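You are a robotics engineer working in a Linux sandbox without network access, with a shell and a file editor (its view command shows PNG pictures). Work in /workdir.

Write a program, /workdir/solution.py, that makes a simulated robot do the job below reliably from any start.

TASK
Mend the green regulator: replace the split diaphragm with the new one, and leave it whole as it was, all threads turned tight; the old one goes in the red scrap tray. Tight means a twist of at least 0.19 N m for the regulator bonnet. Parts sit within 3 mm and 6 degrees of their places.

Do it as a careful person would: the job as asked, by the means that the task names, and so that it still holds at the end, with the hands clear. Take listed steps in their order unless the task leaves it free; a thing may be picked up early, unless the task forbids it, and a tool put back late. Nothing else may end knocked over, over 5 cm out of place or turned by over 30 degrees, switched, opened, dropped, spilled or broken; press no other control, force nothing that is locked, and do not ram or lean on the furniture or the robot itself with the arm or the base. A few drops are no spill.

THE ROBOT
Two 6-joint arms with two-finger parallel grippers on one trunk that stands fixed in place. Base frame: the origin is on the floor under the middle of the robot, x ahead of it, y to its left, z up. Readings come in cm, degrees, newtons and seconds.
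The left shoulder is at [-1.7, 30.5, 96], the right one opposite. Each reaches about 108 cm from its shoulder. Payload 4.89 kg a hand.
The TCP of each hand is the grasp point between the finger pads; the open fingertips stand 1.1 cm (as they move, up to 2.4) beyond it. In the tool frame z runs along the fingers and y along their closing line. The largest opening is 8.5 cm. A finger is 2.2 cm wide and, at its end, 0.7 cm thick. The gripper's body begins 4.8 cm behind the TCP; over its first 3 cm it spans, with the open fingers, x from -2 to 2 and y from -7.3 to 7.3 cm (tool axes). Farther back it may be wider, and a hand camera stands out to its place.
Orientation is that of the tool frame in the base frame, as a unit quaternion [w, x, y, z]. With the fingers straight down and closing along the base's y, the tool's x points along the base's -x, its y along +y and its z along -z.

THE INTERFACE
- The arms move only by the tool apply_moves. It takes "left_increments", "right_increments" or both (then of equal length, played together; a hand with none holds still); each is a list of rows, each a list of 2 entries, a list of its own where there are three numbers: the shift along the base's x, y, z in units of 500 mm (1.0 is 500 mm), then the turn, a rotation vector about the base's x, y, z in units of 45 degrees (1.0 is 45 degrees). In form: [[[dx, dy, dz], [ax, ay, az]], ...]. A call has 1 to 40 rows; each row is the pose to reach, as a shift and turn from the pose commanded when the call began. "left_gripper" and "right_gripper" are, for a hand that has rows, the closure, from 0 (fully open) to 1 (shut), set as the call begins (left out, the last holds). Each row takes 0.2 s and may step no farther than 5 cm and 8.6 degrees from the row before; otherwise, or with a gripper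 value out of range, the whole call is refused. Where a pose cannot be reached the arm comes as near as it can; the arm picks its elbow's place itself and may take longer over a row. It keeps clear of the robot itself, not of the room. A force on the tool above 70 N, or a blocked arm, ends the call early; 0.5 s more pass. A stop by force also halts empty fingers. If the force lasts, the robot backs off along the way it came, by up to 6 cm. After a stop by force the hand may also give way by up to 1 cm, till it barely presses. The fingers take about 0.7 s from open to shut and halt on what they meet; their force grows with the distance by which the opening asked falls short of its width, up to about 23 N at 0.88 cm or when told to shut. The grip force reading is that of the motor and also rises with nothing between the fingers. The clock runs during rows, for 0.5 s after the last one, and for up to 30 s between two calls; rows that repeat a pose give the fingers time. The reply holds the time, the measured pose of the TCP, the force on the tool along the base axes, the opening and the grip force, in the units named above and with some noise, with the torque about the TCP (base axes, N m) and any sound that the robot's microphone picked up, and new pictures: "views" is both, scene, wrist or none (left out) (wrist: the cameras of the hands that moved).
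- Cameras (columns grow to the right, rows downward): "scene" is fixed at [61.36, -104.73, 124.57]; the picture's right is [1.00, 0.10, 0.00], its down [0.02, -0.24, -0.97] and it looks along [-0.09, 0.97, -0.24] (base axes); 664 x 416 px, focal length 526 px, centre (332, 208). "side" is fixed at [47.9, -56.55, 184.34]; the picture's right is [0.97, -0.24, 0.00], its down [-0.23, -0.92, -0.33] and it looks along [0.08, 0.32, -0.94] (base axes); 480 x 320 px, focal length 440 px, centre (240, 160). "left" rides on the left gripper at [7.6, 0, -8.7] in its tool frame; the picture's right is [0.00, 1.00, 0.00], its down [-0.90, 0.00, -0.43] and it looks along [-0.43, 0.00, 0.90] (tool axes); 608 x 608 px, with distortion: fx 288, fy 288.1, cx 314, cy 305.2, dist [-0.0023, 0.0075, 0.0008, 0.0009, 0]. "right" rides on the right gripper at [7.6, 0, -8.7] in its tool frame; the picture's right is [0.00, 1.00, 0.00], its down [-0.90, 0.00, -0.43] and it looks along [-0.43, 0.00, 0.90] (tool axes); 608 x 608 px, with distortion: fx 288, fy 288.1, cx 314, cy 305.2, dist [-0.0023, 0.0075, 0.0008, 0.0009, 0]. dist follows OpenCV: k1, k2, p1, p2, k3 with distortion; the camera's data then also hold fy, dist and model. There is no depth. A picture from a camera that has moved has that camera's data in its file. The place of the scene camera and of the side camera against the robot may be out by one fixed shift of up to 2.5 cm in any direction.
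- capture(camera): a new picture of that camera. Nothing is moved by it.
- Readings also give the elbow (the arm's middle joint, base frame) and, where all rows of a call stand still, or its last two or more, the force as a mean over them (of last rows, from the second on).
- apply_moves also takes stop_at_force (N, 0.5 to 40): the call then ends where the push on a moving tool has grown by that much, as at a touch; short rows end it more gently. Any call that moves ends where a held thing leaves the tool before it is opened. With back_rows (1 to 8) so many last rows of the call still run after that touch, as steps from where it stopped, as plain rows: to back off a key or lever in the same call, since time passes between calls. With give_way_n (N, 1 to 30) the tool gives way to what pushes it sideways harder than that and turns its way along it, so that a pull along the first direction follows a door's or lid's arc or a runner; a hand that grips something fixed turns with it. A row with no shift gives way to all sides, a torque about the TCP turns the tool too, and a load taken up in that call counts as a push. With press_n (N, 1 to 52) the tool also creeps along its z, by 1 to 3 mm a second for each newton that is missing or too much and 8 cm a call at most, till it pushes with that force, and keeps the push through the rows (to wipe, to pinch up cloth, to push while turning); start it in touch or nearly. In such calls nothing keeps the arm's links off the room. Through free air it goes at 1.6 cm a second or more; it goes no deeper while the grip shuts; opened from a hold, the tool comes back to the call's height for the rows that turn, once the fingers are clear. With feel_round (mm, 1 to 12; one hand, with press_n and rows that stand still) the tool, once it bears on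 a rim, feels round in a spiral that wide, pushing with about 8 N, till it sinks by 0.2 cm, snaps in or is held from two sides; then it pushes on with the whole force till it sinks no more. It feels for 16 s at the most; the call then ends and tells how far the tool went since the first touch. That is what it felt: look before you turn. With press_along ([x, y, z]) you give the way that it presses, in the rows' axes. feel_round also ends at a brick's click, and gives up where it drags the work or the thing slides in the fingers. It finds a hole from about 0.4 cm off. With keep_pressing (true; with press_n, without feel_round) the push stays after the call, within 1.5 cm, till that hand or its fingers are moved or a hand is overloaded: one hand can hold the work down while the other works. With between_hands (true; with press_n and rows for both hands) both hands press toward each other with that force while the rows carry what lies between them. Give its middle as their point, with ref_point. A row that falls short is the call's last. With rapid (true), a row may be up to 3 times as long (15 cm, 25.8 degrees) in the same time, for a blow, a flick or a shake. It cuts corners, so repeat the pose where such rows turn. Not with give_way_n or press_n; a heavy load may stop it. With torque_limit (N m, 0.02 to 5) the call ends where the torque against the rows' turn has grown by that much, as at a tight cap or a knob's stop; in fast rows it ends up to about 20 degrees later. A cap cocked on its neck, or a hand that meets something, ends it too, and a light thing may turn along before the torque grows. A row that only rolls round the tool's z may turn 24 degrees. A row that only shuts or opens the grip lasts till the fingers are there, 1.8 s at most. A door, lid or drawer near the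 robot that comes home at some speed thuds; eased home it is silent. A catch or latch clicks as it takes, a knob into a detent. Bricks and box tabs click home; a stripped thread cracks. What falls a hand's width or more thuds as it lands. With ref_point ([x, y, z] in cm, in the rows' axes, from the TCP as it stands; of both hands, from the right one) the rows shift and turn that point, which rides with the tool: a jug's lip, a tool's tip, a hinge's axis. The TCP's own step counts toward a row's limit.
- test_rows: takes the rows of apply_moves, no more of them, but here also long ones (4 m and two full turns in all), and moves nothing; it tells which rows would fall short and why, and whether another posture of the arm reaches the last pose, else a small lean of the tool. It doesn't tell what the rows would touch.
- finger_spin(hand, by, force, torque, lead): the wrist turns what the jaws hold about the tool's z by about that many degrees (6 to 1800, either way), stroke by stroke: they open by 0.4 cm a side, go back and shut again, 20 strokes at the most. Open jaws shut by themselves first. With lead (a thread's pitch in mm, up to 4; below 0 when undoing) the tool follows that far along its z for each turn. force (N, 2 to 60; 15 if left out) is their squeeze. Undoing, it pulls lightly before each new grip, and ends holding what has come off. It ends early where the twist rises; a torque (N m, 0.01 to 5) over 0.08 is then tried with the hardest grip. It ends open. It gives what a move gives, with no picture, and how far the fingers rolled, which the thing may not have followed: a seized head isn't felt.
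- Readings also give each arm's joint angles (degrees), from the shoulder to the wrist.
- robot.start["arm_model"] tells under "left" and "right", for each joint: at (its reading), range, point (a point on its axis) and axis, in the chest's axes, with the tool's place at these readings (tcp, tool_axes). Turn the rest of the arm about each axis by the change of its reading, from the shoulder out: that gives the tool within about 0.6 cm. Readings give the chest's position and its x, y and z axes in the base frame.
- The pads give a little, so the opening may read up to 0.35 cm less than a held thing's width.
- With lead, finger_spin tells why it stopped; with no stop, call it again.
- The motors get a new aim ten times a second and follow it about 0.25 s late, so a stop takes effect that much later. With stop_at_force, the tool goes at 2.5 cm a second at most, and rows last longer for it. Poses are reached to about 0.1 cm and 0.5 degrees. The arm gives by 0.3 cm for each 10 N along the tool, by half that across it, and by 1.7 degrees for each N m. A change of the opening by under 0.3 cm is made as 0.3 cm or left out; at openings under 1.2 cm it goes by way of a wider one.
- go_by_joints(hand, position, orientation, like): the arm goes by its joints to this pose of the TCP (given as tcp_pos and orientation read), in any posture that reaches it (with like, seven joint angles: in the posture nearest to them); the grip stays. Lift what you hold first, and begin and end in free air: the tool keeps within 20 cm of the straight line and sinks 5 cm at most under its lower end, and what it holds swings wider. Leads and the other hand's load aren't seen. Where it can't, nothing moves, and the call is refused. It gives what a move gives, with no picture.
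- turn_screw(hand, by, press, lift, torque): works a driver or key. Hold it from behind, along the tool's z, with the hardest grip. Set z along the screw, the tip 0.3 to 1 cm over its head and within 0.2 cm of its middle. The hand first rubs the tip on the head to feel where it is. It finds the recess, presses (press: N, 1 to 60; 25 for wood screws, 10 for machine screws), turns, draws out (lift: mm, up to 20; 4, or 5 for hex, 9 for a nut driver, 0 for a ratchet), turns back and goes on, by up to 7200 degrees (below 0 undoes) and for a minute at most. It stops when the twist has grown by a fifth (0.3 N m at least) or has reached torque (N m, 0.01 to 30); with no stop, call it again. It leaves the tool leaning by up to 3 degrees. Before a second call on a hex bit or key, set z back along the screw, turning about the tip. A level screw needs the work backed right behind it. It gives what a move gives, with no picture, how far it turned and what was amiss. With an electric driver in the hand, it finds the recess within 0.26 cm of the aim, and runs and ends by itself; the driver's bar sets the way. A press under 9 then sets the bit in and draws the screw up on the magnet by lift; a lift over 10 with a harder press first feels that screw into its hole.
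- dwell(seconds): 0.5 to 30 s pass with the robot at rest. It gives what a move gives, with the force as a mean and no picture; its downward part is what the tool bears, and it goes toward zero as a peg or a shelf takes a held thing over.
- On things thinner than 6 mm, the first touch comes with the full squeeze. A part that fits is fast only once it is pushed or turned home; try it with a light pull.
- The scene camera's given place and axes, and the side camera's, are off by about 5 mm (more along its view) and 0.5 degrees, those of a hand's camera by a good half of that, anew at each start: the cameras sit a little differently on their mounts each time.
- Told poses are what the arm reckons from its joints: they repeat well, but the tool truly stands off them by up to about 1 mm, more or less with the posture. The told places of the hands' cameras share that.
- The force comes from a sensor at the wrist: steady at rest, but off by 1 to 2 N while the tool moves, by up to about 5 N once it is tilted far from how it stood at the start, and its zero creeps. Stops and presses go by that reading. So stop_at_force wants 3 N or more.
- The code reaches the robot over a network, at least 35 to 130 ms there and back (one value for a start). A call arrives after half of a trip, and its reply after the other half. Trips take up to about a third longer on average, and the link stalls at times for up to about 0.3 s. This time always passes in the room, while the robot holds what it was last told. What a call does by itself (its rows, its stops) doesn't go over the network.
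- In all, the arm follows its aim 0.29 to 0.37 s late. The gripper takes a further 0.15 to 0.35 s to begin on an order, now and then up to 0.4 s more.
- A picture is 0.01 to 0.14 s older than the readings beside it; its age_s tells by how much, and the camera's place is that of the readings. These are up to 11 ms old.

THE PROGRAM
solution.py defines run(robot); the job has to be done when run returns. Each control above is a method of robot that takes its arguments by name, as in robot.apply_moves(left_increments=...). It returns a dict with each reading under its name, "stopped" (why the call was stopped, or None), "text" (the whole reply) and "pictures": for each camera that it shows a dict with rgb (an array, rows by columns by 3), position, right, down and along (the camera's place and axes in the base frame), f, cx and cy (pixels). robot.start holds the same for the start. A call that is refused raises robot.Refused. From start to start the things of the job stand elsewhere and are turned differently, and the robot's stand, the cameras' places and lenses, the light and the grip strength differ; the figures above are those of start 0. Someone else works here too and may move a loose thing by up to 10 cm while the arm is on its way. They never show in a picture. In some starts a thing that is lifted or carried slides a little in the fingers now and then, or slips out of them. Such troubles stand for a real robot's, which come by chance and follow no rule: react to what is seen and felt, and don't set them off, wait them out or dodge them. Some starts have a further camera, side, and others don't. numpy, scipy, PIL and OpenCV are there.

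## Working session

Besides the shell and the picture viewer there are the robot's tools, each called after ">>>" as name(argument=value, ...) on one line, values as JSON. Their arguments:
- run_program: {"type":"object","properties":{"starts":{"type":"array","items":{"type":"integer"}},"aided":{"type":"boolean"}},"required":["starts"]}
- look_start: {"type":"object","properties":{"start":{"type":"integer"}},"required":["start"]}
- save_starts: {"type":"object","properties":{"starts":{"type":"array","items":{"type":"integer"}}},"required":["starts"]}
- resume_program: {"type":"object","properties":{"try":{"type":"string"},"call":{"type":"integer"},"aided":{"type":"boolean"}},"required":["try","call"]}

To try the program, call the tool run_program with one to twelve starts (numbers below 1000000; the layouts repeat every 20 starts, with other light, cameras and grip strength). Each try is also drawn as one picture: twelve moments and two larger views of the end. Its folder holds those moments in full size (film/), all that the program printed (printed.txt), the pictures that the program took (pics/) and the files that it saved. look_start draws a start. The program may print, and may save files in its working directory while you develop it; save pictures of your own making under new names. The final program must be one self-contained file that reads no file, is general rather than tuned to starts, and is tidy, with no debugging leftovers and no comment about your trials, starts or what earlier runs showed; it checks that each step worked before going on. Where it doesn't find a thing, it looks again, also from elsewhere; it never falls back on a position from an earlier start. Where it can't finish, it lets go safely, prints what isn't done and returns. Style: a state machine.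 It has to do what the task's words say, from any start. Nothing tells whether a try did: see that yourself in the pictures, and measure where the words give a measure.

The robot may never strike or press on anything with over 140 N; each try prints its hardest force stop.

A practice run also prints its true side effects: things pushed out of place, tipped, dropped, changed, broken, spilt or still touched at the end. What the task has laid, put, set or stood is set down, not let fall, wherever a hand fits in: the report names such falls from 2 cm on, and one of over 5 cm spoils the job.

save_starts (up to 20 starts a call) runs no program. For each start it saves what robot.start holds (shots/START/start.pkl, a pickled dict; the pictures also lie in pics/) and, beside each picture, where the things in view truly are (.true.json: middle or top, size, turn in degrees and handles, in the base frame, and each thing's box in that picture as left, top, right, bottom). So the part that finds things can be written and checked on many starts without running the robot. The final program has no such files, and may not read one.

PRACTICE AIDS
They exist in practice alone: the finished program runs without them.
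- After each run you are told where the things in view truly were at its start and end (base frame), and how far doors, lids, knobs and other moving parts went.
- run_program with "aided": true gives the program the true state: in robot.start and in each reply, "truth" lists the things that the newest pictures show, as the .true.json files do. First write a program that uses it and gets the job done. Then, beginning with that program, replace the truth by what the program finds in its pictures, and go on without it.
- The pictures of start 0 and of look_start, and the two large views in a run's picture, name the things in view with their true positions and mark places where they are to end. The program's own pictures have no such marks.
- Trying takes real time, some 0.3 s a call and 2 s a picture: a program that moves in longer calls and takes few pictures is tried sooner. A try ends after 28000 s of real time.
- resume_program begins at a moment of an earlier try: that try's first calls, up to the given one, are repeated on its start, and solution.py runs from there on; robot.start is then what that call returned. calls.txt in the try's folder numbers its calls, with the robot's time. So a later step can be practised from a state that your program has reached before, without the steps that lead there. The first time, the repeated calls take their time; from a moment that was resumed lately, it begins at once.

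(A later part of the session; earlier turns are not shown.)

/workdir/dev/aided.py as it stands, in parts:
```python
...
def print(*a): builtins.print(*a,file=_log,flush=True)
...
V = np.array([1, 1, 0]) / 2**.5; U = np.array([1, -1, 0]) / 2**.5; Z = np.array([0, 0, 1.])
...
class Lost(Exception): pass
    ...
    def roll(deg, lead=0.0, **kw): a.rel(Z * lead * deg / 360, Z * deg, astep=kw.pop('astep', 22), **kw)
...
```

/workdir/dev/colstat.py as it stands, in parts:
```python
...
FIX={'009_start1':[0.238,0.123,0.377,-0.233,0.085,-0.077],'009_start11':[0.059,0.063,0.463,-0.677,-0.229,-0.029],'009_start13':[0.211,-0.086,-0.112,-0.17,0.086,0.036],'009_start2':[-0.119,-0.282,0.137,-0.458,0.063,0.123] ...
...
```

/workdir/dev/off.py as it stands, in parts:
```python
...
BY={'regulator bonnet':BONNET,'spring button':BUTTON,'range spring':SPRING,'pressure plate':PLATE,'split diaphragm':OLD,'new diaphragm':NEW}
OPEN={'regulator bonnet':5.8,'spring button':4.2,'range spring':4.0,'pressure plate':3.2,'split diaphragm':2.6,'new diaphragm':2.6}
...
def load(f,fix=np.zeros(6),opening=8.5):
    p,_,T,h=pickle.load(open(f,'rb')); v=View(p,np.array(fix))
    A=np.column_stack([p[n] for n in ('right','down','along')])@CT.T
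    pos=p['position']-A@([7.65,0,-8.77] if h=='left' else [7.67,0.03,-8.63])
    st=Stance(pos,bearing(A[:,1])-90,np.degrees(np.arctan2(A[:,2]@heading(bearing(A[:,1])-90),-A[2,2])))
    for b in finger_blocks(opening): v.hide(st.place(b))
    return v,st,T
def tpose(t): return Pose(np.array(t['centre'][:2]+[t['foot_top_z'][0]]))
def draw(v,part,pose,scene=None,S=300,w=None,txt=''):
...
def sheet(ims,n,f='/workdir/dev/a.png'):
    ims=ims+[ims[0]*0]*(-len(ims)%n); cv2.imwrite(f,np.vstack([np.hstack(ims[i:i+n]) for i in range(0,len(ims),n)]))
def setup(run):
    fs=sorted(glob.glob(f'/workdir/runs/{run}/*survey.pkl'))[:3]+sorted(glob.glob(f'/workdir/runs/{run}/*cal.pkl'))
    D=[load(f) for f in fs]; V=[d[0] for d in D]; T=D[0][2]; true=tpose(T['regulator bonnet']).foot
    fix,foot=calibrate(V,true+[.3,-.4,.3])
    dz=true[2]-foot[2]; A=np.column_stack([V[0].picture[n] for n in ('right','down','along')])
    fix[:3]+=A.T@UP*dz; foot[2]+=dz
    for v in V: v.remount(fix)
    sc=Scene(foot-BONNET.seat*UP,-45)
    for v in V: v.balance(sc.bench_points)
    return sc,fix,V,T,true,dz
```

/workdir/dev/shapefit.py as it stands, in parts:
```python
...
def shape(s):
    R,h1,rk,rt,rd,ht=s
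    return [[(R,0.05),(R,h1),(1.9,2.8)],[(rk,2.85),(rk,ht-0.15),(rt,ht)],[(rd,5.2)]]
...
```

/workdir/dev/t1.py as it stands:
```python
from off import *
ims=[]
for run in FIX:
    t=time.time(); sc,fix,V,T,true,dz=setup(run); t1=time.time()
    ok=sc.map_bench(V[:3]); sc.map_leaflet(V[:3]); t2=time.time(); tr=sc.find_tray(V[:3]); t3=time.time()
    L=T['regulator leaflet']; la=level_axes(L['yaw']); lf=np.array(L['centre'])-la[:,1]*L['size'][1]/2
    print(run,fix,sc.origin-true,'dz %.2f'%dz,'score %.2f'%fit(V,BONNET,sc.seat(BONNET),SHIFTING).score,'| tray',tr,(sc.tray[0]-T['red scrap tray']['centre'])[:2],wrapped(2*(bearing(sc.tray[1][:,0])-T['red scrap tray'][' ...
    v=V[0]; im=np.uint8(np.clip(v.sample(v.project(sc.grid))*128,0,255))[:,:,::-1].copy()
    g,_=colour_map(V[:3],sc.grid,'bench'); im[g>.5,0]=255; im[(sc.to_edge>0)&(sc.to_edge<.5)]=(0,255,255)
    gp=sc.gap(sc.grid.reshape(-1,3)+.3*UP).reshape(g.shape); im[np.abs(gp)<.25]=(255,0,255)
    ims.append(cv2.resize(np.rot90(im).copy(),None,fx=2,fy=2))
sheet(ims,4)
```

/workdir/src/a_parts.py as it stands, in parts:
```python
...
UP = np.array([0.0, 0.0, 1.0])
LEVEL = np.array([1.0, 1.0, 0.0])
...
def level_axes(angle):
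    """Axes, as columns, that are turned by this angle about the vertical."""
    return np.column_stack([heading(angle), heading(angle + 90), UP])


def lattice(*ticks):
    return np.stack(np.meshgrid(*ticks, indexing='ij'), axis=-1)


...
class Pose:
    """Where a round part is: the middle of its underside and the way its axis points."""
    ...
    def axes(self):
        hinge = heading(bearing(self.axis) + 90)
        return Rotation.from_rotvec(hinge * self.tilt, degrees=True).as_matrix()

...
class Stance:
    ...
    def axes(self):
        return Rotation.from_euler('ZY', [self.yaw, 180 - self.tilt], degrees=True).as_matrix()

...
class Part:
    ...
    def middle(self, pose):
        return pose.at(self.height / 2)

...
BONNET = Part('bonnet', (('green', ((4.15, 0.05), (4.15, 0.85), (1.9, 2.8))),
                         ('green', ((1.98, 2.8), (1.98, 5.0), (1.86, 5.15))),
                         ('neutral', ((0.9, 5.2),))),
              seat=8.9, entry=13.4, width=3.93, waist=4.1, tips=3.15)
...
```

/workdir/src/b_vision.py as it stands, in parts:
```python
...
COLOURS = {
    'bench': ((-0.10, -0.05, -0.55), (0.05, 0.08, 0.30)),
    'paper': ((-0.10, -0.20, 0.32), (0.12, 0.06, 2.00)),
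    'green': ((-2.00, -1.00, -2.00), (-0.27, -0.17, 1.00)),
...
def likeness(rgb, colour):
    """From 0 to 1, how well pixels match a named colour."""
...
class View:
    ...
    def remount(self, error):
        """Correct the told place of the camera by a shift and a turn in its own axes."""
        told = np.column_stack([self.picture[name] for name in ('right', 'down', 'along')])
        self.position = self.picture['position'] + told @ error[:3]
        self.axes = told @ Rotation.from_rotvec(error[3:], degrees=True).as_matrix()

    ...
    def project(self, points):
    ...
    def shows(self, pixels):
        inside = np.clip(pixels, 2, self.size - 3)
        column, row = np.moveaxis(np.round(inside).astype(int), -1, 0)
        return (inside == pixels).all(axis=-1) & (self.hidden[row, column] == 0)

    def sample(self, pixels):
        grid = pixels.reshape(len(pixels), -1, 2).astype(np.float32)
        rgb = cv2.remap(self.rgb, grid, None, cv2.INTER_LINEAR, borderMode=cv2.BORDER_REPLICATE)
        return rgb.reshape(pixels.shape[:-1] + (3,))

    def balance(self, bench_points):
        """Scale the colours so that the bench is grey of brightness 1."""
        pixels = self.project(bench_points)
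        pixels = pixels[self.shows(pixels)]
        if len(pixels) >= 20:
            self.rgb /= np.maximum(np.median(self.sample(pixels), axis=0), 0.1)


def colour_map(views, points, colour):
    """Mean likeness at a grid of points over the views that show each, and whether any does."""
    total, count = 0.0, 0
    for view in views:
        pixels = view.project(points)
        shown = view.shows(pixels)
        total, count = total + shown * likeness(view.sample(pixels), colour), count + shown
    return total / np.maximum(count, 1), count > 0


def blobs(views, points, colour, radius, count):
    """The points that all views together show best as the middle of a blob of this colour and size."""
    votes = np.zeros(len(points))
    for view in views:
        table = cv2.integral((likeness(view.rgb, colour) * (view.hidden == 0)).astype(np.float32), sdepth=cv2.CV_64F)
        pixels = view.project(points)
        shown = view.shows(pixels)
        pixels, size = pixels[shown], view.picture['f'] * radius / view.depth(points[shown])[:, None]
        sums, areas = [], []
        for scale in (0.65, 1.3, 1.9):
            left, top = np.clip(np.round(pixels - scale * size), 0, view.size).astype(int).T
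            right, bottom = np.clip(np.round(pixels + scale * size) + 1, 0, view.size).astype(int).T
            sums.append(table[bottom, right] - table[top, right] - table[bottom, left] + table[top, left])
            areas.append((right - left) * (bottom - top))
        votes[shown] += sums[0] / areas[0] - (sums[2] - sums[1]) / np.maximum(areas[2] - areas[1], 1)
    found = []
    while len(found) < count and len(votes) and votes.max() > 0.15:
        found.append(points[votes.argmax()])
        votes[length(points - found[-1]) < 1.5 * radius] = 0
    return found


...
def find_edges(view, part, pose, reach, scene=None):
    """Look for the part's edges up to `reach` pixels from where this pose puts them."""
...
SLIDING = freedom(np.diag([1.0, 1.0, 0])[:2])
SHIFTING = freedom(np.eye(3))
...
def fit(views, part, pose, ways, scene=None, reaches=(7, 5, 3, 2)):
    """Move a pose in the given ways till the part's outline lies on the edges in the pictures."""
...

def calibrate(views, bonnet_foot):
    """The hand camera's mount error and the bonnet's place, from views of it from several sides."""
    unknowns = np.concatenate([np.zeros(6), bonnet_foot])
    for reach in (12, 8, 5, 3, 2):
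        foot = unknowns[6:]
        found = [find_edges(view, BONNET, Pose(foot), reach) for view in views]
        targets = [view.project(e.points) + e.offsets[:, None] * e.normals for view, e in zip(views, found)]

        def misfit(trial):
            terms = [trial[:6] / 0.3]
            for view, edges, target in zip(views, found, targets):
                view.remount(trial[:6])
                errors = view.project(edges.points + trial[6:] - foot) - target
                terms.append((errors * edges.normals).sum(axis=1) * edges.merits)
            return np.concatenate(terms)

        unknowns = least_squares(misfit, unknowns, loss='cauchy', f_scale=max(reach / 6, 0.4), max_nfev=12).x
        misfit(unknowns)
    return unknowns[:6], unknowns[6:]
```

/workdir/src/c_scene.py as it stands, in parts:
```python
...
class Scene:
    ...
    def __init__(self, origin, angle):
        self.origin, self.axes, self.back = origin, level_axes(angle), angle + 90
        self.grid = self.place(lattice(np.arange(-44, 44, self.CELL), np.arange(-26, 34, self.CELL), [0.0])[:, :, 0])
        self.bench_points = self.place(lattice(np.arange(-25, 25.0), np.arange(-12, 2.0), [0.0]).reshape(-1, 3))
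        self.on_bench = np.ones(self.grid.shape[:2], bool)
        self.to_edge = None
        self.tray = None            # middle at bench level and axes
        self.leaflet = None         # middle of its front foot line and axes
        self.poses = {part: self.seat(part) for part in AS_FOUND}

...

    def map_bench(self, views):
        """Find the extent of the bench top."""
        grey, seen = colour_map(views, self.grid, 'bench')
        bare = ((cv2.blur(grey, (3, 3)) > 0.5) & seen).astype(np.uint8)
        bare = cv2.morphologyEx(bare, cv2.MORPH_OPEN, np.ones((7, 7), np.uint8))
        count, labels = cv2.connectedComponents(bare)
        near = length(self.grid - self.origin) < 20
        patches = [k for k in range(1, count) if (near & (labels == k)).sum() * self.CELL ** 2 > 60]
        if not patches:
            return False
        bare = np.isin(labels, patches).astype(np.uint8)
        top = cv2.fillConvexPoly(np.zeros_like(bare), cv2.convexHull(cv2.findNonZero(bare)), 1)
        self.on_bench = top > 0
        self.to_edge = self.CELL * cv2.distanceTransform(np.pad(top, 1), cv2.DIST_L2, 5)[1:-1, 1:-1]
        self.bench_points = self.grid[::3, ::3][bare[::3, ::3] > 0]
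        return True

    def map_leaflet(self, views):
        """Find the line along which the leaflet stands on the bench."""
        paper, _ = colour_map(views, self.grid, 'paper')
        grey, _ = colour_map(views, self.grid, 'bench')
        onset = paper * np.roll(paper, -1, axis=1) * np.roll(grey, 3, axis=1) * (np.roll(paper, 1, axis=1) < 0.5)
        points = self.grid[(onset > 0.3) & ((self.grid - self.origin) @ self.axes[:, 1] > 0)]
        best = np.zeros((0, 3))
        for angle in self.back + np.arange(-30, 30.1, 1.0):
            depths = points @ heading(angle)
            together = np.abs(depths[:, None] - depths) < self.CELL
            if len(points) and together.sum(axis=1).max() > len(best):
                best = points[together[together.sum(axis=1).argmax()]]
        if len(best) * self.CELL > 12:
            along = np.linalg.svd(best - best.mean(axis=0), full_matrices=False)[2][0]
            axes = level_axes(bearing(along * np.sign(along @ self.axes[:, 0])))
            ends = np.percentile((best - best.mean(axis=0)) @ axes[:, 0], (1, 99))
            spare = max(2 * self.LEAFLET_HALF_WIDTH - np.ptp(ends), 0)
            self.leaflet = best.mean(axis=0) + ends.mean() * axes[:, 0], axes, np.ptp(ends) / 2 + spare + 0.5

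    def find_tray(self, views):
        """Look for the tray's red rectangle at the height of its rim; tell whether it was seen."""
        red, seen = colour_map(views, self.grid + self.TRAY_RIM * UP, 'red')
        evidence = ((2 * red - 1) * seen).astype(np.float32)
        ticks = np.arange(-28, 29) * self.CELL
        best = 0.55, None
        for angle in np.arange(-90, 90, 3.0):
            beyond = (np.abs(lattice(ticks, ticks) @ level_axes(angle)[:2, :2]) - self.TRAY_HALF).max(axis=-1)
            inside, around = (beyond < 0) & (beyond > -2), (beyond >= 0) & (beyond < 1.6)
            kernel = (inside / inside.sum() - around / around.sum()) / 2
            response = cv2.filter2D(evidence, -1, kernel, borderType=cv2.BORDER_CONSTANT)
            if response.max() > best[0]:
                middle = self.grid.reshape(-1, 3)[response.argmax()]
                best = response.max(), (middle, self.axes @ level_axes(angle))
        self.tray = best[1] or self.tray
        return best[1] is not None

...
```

View /workdir/dev/a.png

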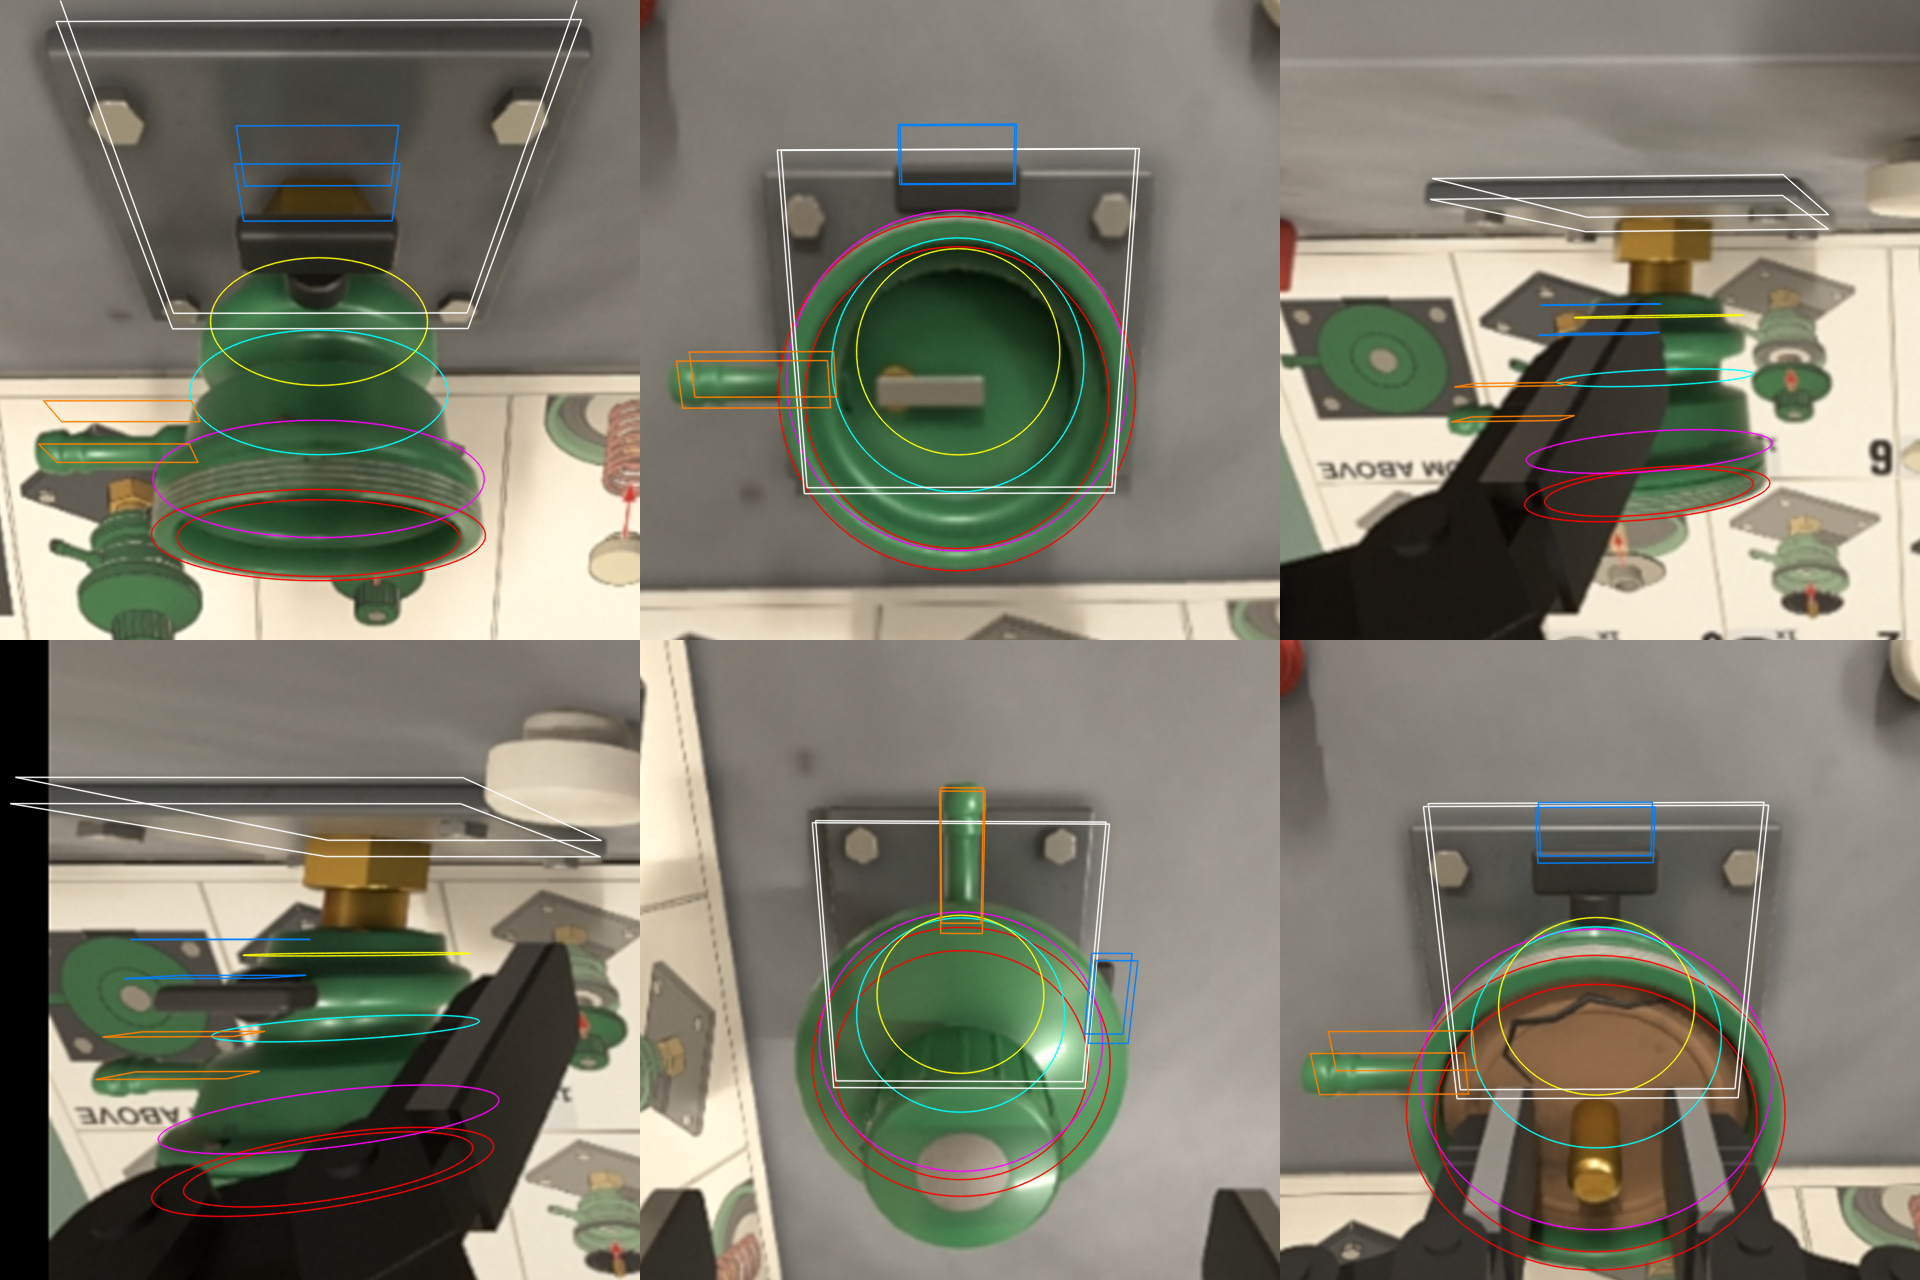

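```bash
cd /workdir && python3 - <<'E'
import re
s=open('src/b_vision.py').read()
i=s.index('def calibrate')
s=s[:i]+'''def calibrate(views, bonnet_foot):
    """The hand camera's mount error and the bonnet's place, from views of it from several sides.

    The bonnet's height is taken as known.
    """
    unknowns = np.zeros(8)

    def foot_at(values):
        return bonnet_foot + (*values[6:], 0)

    for reach in (12, 8, 5, 3, 2):
        foot = foot_at(unknowns)
        found = [find_edges(view, BONNET, Pose(foot), reach) for view in views]
        targets = [view.project(e.points) + e.offsets[:, None] * e.normals for view, e in zip(views, found)]

        def misfit(values):
            terms = [values[:6] / 0.3]
            for view, edges, target in zip(views, found, targets):
                view.remount(values[:6])
                errors = view.project(edges.points + foot_at(values) - foot) - target
                terms.append((errors * edges.normals).sum(axis=1) * edges.merits)
            return np.concatenate(terms)

        unknowns = least_squares(misfit, unknowns, loss='cauchy', f_scale=max(reach / 6, 0.4), max_nfev=12).x
        for view in views:
            view.remount(unknowns[:6])
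    return unknowns[:6], foot_at(unknowns)
'''
open('src/b_vision.py','w').write(s)
s=open('dev/off.py').read()
s=s.replace("true+[.3,-.4,.3]","true+[.3,-.4,0]")
open('dev/off.py','w').write(s)
s=open('dev/t1.py').read()
s=s.replace("L=T[","sc.leaflet=sc.leaflet or (sc.origin,sc.axes,0); L=T[")
s=s.replace("im[g>.5,0]=255;","im[g>.5,0]=255; im[colour_map(V[:3],sc.grid,'paper')[0]>.5,2]=100;")
open('dev/t1.py','w').write(s)
E
cd dev && python3 t1.py
```

```text
009_start1 [ 0.25  0.12  0.4  -0.22  0.05 -0.07] [ 0.02 -0.06 -8.9 ] dz 0.00 score 0.86 | tray True [-0.56  0.25] 0.0 | leaf [-0.17  0.42] 0.4 22.4 [0.2 0.  0.1]
009_start11 [ 0.06  0.07  0.49 -0.65 -0.24 -0.02] [ 0.02  0.04 -8.9 ] dz 0.00 score 0.89 | tray True [-0.34  0.32] -1.0 | leaf [-0.15  0.51] -0.2 22.4 [0.2 0.  0.1]
009_start13 [ 0.21 -0.08 -0.1  -0.16  0.08  0.05] [ 0.05 -0.01 -8.9 ] dz 0.00 score 0.86 | tray True [-0.11  0.07] 2.0 | leaf [ 0.04 -8.99] 0.0 0 [0.2 0.  0.1]Traceback (most recent call last):
  File "/workdir/dev/t1.py", line 9, in <module>
    g,_=colour_map(V[:3],sc.grid,'bench'); im[g>.5,0]=255; im[colour_map(V[:3],sc.grid,'paper')[0]>.5,2]=100; im[(sc.to_edge>0)&(sc.to_edge<.5)]=(0,255,255)
                                                                                                                  ^^^^^^^^^^^^
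TypeError: '>' not supported between instances of 'NoneType' and 'int'
```

View /workdir/dev/a.png

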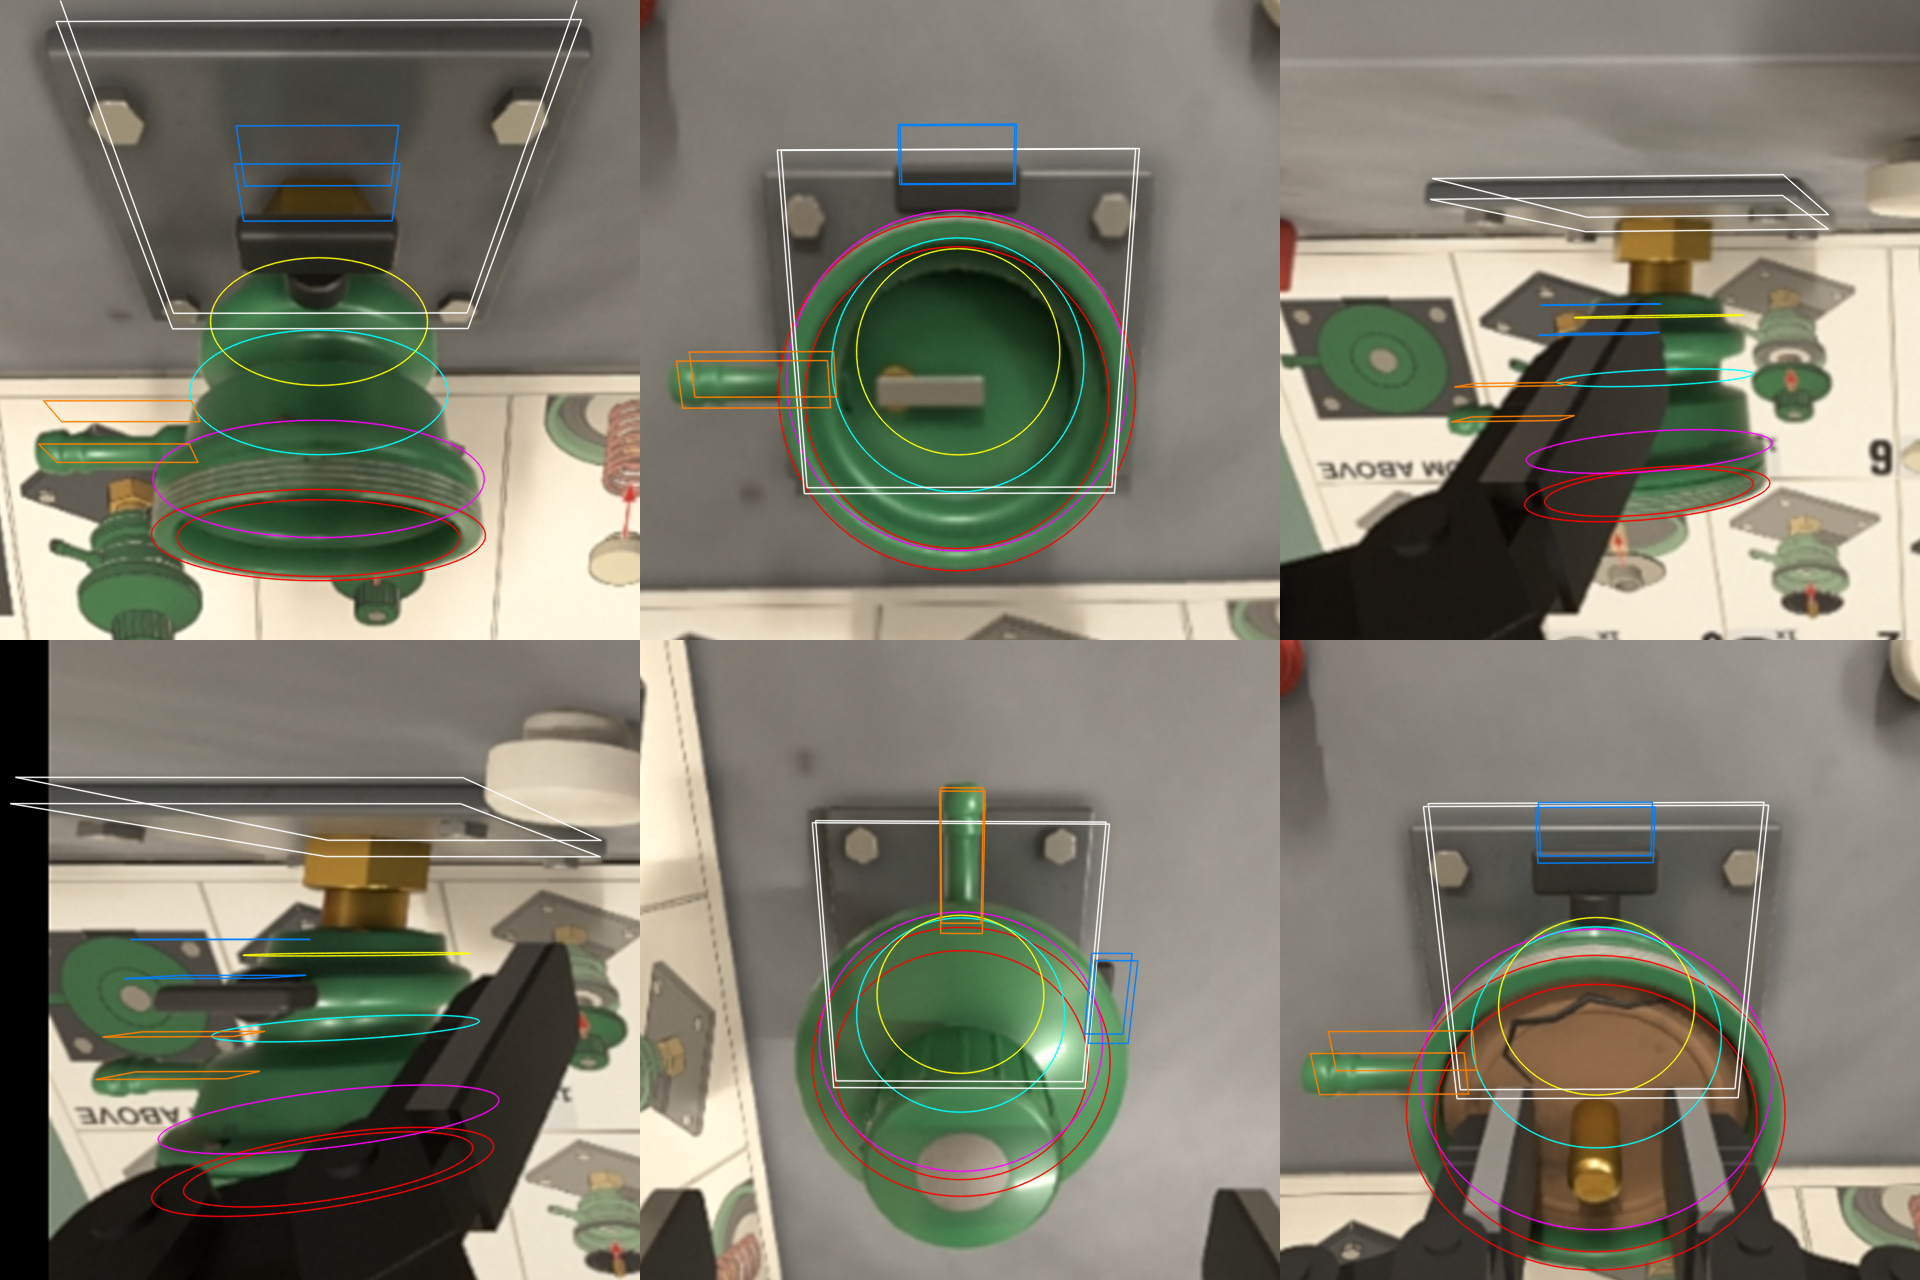

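```bash
cd /workdir && python3 - <<'E'
s=open('src/b_vision.py').read()
old=s[s.index("        pixels = self.project(bench_points)"):s.index("def colour_map")]
new='''        pixels = self.project(bench_points)
        rgb = self.sample(pixels)[self.shows(pixels)] + 0.01
        rgb = rgb[rgb.max(axis=1) < 1.5 * rgb.min(axis=1)]
        if len(rgb) >= 20:
            self.rgb /= np.median(rgb / rgb[:, 1:2], axis=0) * np.median(rgb[:, 1])


'''
open('src/b_vision.py','w').write(s.replace(old,new))
E
cd dev && rm -f a.png && python3 t1.py
```

```text
009_start1 [ 0.25  0.12  0.4  -0.22  0.05 -0.07] [ 0.02 -0.06 -8.9 ] dz 0.00 score 0.86 | tray True [-0.56  0.25] 0.0 | leaf [-0.16  0.4 ] 0.3 22.4 [0.2 0.  0.1]
009_start11 [ 0.06  0.07  0.49 -0.65 -0.24 -0.02] [ 0.02  0.04 -8.9 ] dz 0.00 score 0.89 | tray True [-0.34  0.32] -1.0 | leaf [-0.15  0.51] -0.2 22.4 [0.2 0.  0.1]
009_start13 [ 0.21 -0.08 -0.1  -0.16  0.08  0.05] [ 0.05 -0.01 -8.9 ] dz 0.00 score 0.90 | tray True [-0.11  0.07] -1.0 | leaf [0.24 0.61] -0.0 22.7 [0.2 0.  0.1]
009_start2 [-0.12 -0.29  0.14 -0.46  0.06  0.12] [ 0.04 -0.04 -8.9 ] dz 0.00 score 0.88 | tray True [-0.08  0.13] -1.0 | leaf [-0.    0.54] -0.0 22.4 [0.2 0.  0.1]
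009_start4 [-0.19  0.07  0.5  -0.39  0.31 -0.06] [ 0.   -0.05 -8.9 ] dz 0.00 score 0.85 | tray True [ 0.04 -0.04] -1.0 | leaf [0.22 0.44] 0.4 22.5 [0.3 0.  0.1]
009_start8 [ 0.27 -0.11 -0.61 -0.33  0.15  0.21] [-0.02  0.02 -8.9 ] dz 0.00 score 0.85 | tray True [-0.15  0.06] -2.0 | leaf [0.15 0.52] -0.0 22.5 [0.2 0.  0.1]
010_start12 [ 0.05 -0.09 -0.15 -0.18 -0.07 -0.02] [-0.   -0.02 -8.9 ] dz 0.00 score 0.87 | tray True [-0.13  0.11] 0.0 | leaf [0.31 0.59] 0.2 22.8 [0.3 0.  0.2]
```

View /workdir/dev/a.png

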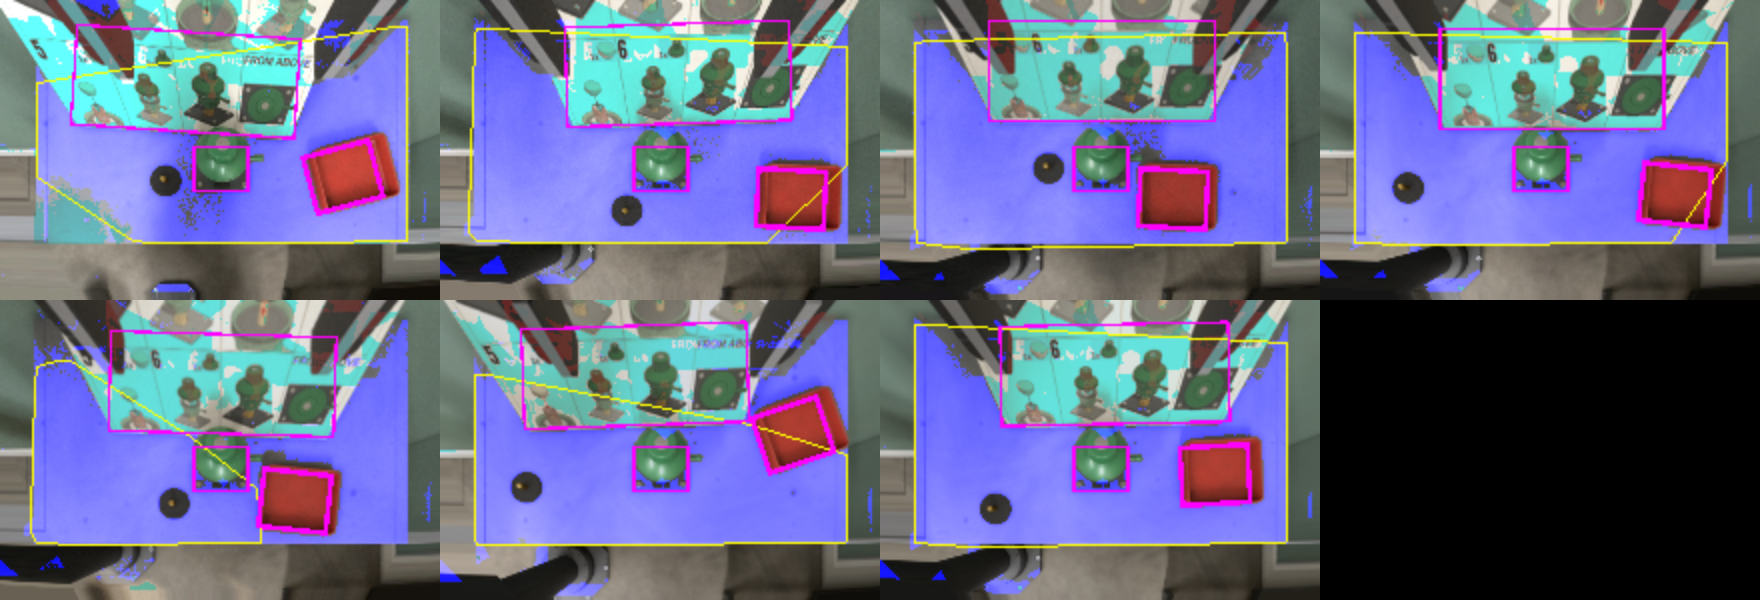

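```bash
cd /workdir && python3 - <<'E'
s=open('src/b_vision.py').read()
old=s[s.index("def colour_map"):s.index("def blobs")]
new='''def mosaic(views, points):
    """Mean colour at a grid of points over the views that show each, and whether any does."""
    total, count = 0.0, 0
    for view in views:
        pixels = view.project(points)
        shown = view.shows(pixels)
        total, count = total + shown[..., None] * view.sample(pixels), count + shown
    return total / np.maximum(count, 1)[..., None], count > 0


'''
s=s.replace(old,new).replace("'bench': ((-0.10, -0.05, -0.55), (0.05, 0.08, 0.30)),\n    'paper': ((-0.10, -0.20, 0.32), (0.12, 0.06, 2.00)),","'bench': ((-0.08, -0.055, -0.60), (0.07, 0.08, 0.50)),")
open('src/b_vision.py','w').write(s)
s=open('src/c_scene.py').read()
old=s[s.index("    def map_bench"):s.index("        best = np.zeros((0, 3))")]
new='''    def map_bench(self, views):
        """Find the rectangle of the bench top; tell whether it was seen."""
        rgb, seen = mosaic(views, self.grid)
        bare = (likeness(cv2.blur(rgb, (3, 3)), 'bench') > 0.5) & seen
        bare = cv2.morphologyEx(bare.astype(np.uint8), cv2.MORPH_OPEN, np.ones((7, 7), np.uint8))
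        _, labels, sizes, _ = cv2.connectedComponentsWithStats(bare)
        bare = (bare > 0) & (sizes[labels, cv2.CC_STAT_AREA] * self.CELL ** 2 > 80)
        if not bare.any():
            return False
        rows, columns = np.nonzero(bare)
        low, high = np.percentile(np.column_stack([rows, columns]), (0.2, 99.8), axis=0)
        cells = lattice(*map(np.arange, bare.shape))
        self.to_edge = self.CELL * np.minimum(cells - low, high - cells).min(axis=-1)
        self.bench_points = self.grid[::3, ::3][bare[::3, ::3]]
        return True

    def map_leaflet(self, views):
        """Find the line along which the white leaflet stands on the bench."""
        rgb, seen = mosaic(views, self.grid)
        brightness = np.log(rgb.mean(axis=-1) + 0.05)
        step = np.roll(brightness, -1, axis=1) - np.roll(brightness, 1, axis=1)
        onset = (step > 0.15) & (step >= np.roll(step, 1, axis=1)) & (step > np.roll(step, -1, axis=1))
        onset &= np.roll(likeness(rgb, 'cream'), -2, axis=1) * np.roll(likeness(rgb, 'bench'), 4, axis=1) > 0.3
        points = self.grid[onset & seen & ((self.grid - self.origin) @ self.axes[:, 1] > 0)]
'''
s=s.replace(old,new).replace("        self.on_bench = np.ones(self.grid.shape[:2], bool)\n        self.to_edge = None\n","        self.to_edge = None         # for each cell of the grid, how far it lies within the bench top\n")
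s=s.replace("""        red, seen = colour_map(views, self.grid + self.TRAY_RIM * UP, 'red')
        evidence = ((2 * red - 1) * seen).astype(np.float32)""","""        rgb, seen = mosaic(views, self.grid + self.TRAY_RIM * UP)
        evidence = ((2 * likeness(rgb, 'red') - 1) * seen).astype(np.float32)""")
s=s.replace("self.leaflet = best.mean(axis=0) + ends.mean() * axes[:, 0], axes,","middle = best.mean(axis=0) + ends.mean() * axes[:, 0] - self.CELL * axes[:, 1]\n            self.leaflet = middle, axes,")
open('src/c_scene.py','w').write(s)
s=open('dev/t1.py').read()
s=s[:s.index("    v=V[0]")]+"    q=(sc.grid[sc.to_edge>=0]-sc.origin)@sc.axes; print('     bench',q.min(0)[:2],q.max(0)[:2])\n"
open('dev/t1.py','w').write(s)
E
cat > dev/t2.py <<'E'
from off import *
import collections
R=collections.defaultdict(list); bad=[]
rng=np.random.default_rng(0)
for run in FIX:
    sc,fix,V,T,true,dz=setup(run); sc.map_bench(V[:3]); sc.map_leaflet(V[:3]); sc.find_tray(V[:3]); prev=None
    for f in sorted(glob.glob(f'/workdir/runs/{run}/0*.pkl')):
        t=os.path.basename(f)[:-4].split('_',2)
        if t[1] not in ('far','near','at','after'): continue
        part=BY[t[2]]; v,st,T=load(f,fix,OPEN[t[2]]); v.balance(sc.bench_points)
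        if T[t[2]]['tilt']>3: continue
        sc.poses={BY[n]:tpose(x) for n,x in T.items() if n in BY and x['tilt']<3}
        tp=sc.poses[part]; where='seat' if tp.foot[2]>95 else 'bench'
        if not v.shows(v.project(part.middle(tp))) and t[1]!='at': continue
        s=fit([v],part,Pose(tp.foot+rng.uniform(-.15,.15,3)*LEVEL),SLIDING,sc)
        s3=fit([v],part,s.pose,SHIFTING,sc)
        e=(s.pose.foot-tp.foot)@level_axes(st.yaw)
        d=(s.pose.foot-prev)@level_axes(st.yaw) if t[1]=='at' and prev is not None else [0,0]
        prev=s.pose.foot if t[1]=='near' else None
        R[part.name,where,t[1]].append([e[0],e[1],s.score,s.in_sight,s3.pose.foot[2]-tp.foot[2],d[0]])
        bad.append((s.score,draw(v,part,s.pose,sc,txt='%s %s %s %.2f'%(run[4:],t[0],t[1],s.score))))
for k in sorted(R):
    a=np.array(R[k]); print('%-16s %-5s %-5s'%k,'%2d'%len(a),'x %+.2f %.2f y %+.2f %.2f score %.2f min %.2f sight %.2f dz %+.2f %.2f at-near %+.2f %.2f'%(a[:,0].mean(),a[:,0].std(),a[:,1].mean(),a[:,1].std(),a[:,2].mean(),a[:,2].min(),a[:,3].min(),a[:,4].mean(),a[:,4].std(),a[:,5].mean(),a[:,5].std()))
bad.sort(key=lambda b:b[0]); sheet([b[1] for b in bad[:36:2]],6)
E
cd dev && python3 t1.py | cut -c1-30,95- && time python3 t2.py
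```

```text
009_start1 [ 0.25  0.12  0.4   True [-0.56  0.25] 0.0 | leaf [-0.9 -0.2] 0.2 22.5 [0.3 0.  0.2]
     bench [-37.2 -15.2] [37.6
009_start11 [ 0.06  0.07  0.49y True [-0.34  0.32] -1.0 | leaf [ 0.25 -0.13] -0.1 22.1 [0.3 0.  0.2]
     bench [-37.6 -15.2] [37.2
009_start13 [ 0.21 -0.08 -0.1 y True [-0.11  0.07] -1.0 | leaf [-0.16 -0.17] -0.1 22.0 [0.3 0.  0.2]
     bench [-37.2 -15.6] [37.2
009_start2 [-0.12 -0.29  0.14  True [-0.08  0.13] -1.0 | leaf [ 0.2  -0.18] -0.2 22.1 [0.3 0.  0.1]
     bench [-37.2 -15.6] [37.2
009_start4 [-0.19  0.07  0.5   True [ 0.04 -0.04] -1.0 | leaf [ 0.02 -0.23] 0.0 22.1 [0.3 0.  0.1]
     bench [-37.6 -15.2] [37.2
009_start8 [ 0.27 -0.11 -0.61  True [-0.15  0.06] -2.0 | leaf [-0.05 -0.24] 0.0 22.1 [0.3 0.  0.1]
     bench [-37.2 -18. ] [37.2
010_start12 [ 0.05 -0.09 -0.15y True [-0.13  0.11] 0.0 | leaf [ 0.31 -0.1 ] -0.2 22.1 [0.3 0.  0.1]
     bench [-37.2 -16. ] [37.2
bonnet           bench after  7 x -0.02 0.05 y +0.01 0.04 score 0.91 min 0.88 sight 1.00 dz -0.09 0.02 at-near +0.00 0.00
bonnet           bench at     5 x -0.04 0.03 y +0.00 0.05 score 0.91 min 0.90 sight 0.91 dz -0.00 0.02 at-near -0.00 0.02
bonnet           bench far    5 x -0.02 0.04 y -0.01 0.06 score 0.92 min 0.91 sight 1.00 dz -0.22 0.02 at-near +0.00 0.00
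bonnet           bench near   5 x -0.03 0.03 y -0.00 0.05 score 0.90 min 0.88 sight 1.00 dz -0.09 0.03 at-near +0.00 0.00
bonnet           seat  at     7 x +0.01 0.04 y -0.02 0.04 score 0.89 min 0.87 sight 0.91 dz +0.01 0.03 at-near +0.00 0.00
new diaphragm    bench at     6 x -0.02 0.04 y -0.00 0.05 score 0.79 min 0.64 sight 0.75 dz +0.11 0.03 at-near -0.00 0.01
new diaphragm    bench far    6 x +0.00 0.04 y -0.00 0.06 score 0.93 min 0.92 sight 1.00 dz +0.28 0.05 at-near +0.00 0.00
new diaphragm    bench near   6 x -0.02 0.04 y -0.01 0.04 score 0.89 min 0.87 sight 0.87 dz +0.17 0.04 at-near +0.00 0.00
new diaphragm    seat  after  6 x +0.02 0.05 y +0.01 0.04 score 0.72 min 0.68 sight 0.58 dz +0.42 0.23 at-near +0.00 0.00
pressure plate   bench after  7 x -0.04 0.06 y +0.01 0.03 score 0.72 min 0.69 sight 1.00 dz -0.24 0.10 at-near +0.00 0.00
pressure plate   bench at     8 x -0.04 0.04 y +0.00 0.04 score 0.68 min 0.56 sight 0.75 dz -0.19 0.06 at-near -0.01 0.03
pressure plate   bench far   10 x -0.03 0.05 y +0.01 0.02 score 0.79 min 0.73 sight 1.00 dz -0.36 0.34 at-near +0.00 0.00
pressure plate   bench near   8 x -0.03 0.04 y +0.01 0.03 score 0.71 min 0.68 sight 1.00 dz -0.25 0.07 at-near +0.00 0.00
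pressure plate   seat  after  6 x +0.01 0.07 y -0.01 0.03 score 0.83 min 0.82 sight 1.00 dz -0.06 0.05 at-near +0.00 0.00
pressure plate   seat  at     7 x +0.03 0.04 y -0.02 0.03 score 0.71 min 0.66 sight 0.74 dz -0.18 0.03 at-near +0.02 0.02
pressure plate   seat  far    7 x +0.00 0.05 y -0.02 0.06 score 0.77 min 0.73 sight 1.00 dz -0.28 0.06 at-near +0.00 0.00
pressure plate   seat  near   7 x +0.02 0.03 y -0.02 0.05 score 0.73 min 0.69 sight 1.00 dz -0.24 0.04 at-near +0.00 0.00
range spring     bench after  7 x -0.01 0.04 y +0.03 0.03 score 0.79 min 0.75 sight 1.00 dz -0.40 0.03 at-near +0.00 0.00
range spring     bench at     6 x -0.01 0.06 y +0.03 0.03 score 0.72 min 0.65 sight 1.00 dz -0.25 0.05 at-near -0.01 0.02
range spring     bench far    6 x -0.01 0.03 y +0.02 0.04 score 0.88 min 0.75 sight 1.00 dz -0.64 0.20 at-near +0.00 0.00
range spring     bench near   6 x +0.00 0.04 y +0.02 0.04 score 0.79 min 0.75 sight 1.00 dz -0.41 0.04 at-near +0.00 0.00
range spring     seat  after  6 x +0.01 0.04 y +0.01 0.05 score 0.90 min 0.85 sight 1.00 dz -0.24 0.04 at-near +0.00 0.00
range spring     seat  at     7 x +0.05 0.05 y -0.00 0.04 score 0.83 min 0.76 sight 1.00 dz -0.15 0.04 at-near +0.02 0.03
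range spring     seat  far    7 x +0.02 0.04 y -0.01 0.04 score 0.91 min 0.89 sight 1.00 dz -0.30 0.06 at-near +0.00 0.00
range spring     seat  near   7 x +0.03 0.03 y -0.01 0.04 score 0.88 min 0.85 sight 1.00 dz -0.26 0.04 at-near +0.00 0.00
split diaphragm  bench after  7 x -0.00 0.06 y +0.01 0.05 score 0.86 min 0.82 sight 0.86 dz +0.10 0.07 at-near +0.00 0.00
split diaphragm  seat  at     7 x +0.04 0.04 y -0.01 0.02 score 0.87 min 0.84 sight 0.50 dz -0.01 0.03 at-near +0.00 0.02
split diaphragm  seat  far    7 x +0.03 0.03 y -0.01 0.04 score 0.84 min 0.80 sight 0.74 dz -0.03 0.09 at-near +0.00 0.00
split diaphragm  seat  near   7 x +0.04 0.04 y -0.01 0.02 score 0.83 min 0.80 sight 0.64 dz -0.01 0.04 at-near +0.00 0.00
spring button    bench after  7 x -0.02 0.05 y +0.02 0.02 score 0.97 min 0.96 sight 1.00 dz -0.09 0.03 at-near +0.00 0.00
spring button    bench at     5 x -0.03 0.05 y +0.01 0.04 score 0.88 min 0.79 sight 1.00 dz -0.09 0.04 at-near -0.01 0.01
spring button    bench far    8 x -0.03 0.06 y +0.01 0.05 score 0.98 min 0.97 sight 1.00 dz -0.23 0.06 at-near +0.00 0.00
spring button    bench near   7 x -0.02 0.04 y +0.05 0.11 score 0.97 min 0.95 sight 1.00 dz -0.10 0.04 at-near +0.00 0.00
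spring button    seat  after  5 x -0.03 0.04 y +0.04 0.05 score 0.96 min 0.92 sight 1.00 dz -0.04 0.04 at-near +0.00 0.00
spring button    seat  at     7 x +0.02 0.04 y -0.02 0.04 score 0.92 min 0.86 sight 1.00 dz -0.01 0.03 at-near +0.02 0.02
spring button    seat  far    7 x -0.00 0.04 y -0.02 0.04 score 0.98 min 0.97 sight 1.00 dz -0.03 0.04 at-near +0.00 0.00
spring button    seat  near   7 x -0.00 0.03 y -0.02 0.04 score 0.95 min 0.91 sight 1.00 dz -0.04 0.04 at-near +0.00 0.00
real	0m14.110s
user	0m13.519s
sys	0m0.396s
```

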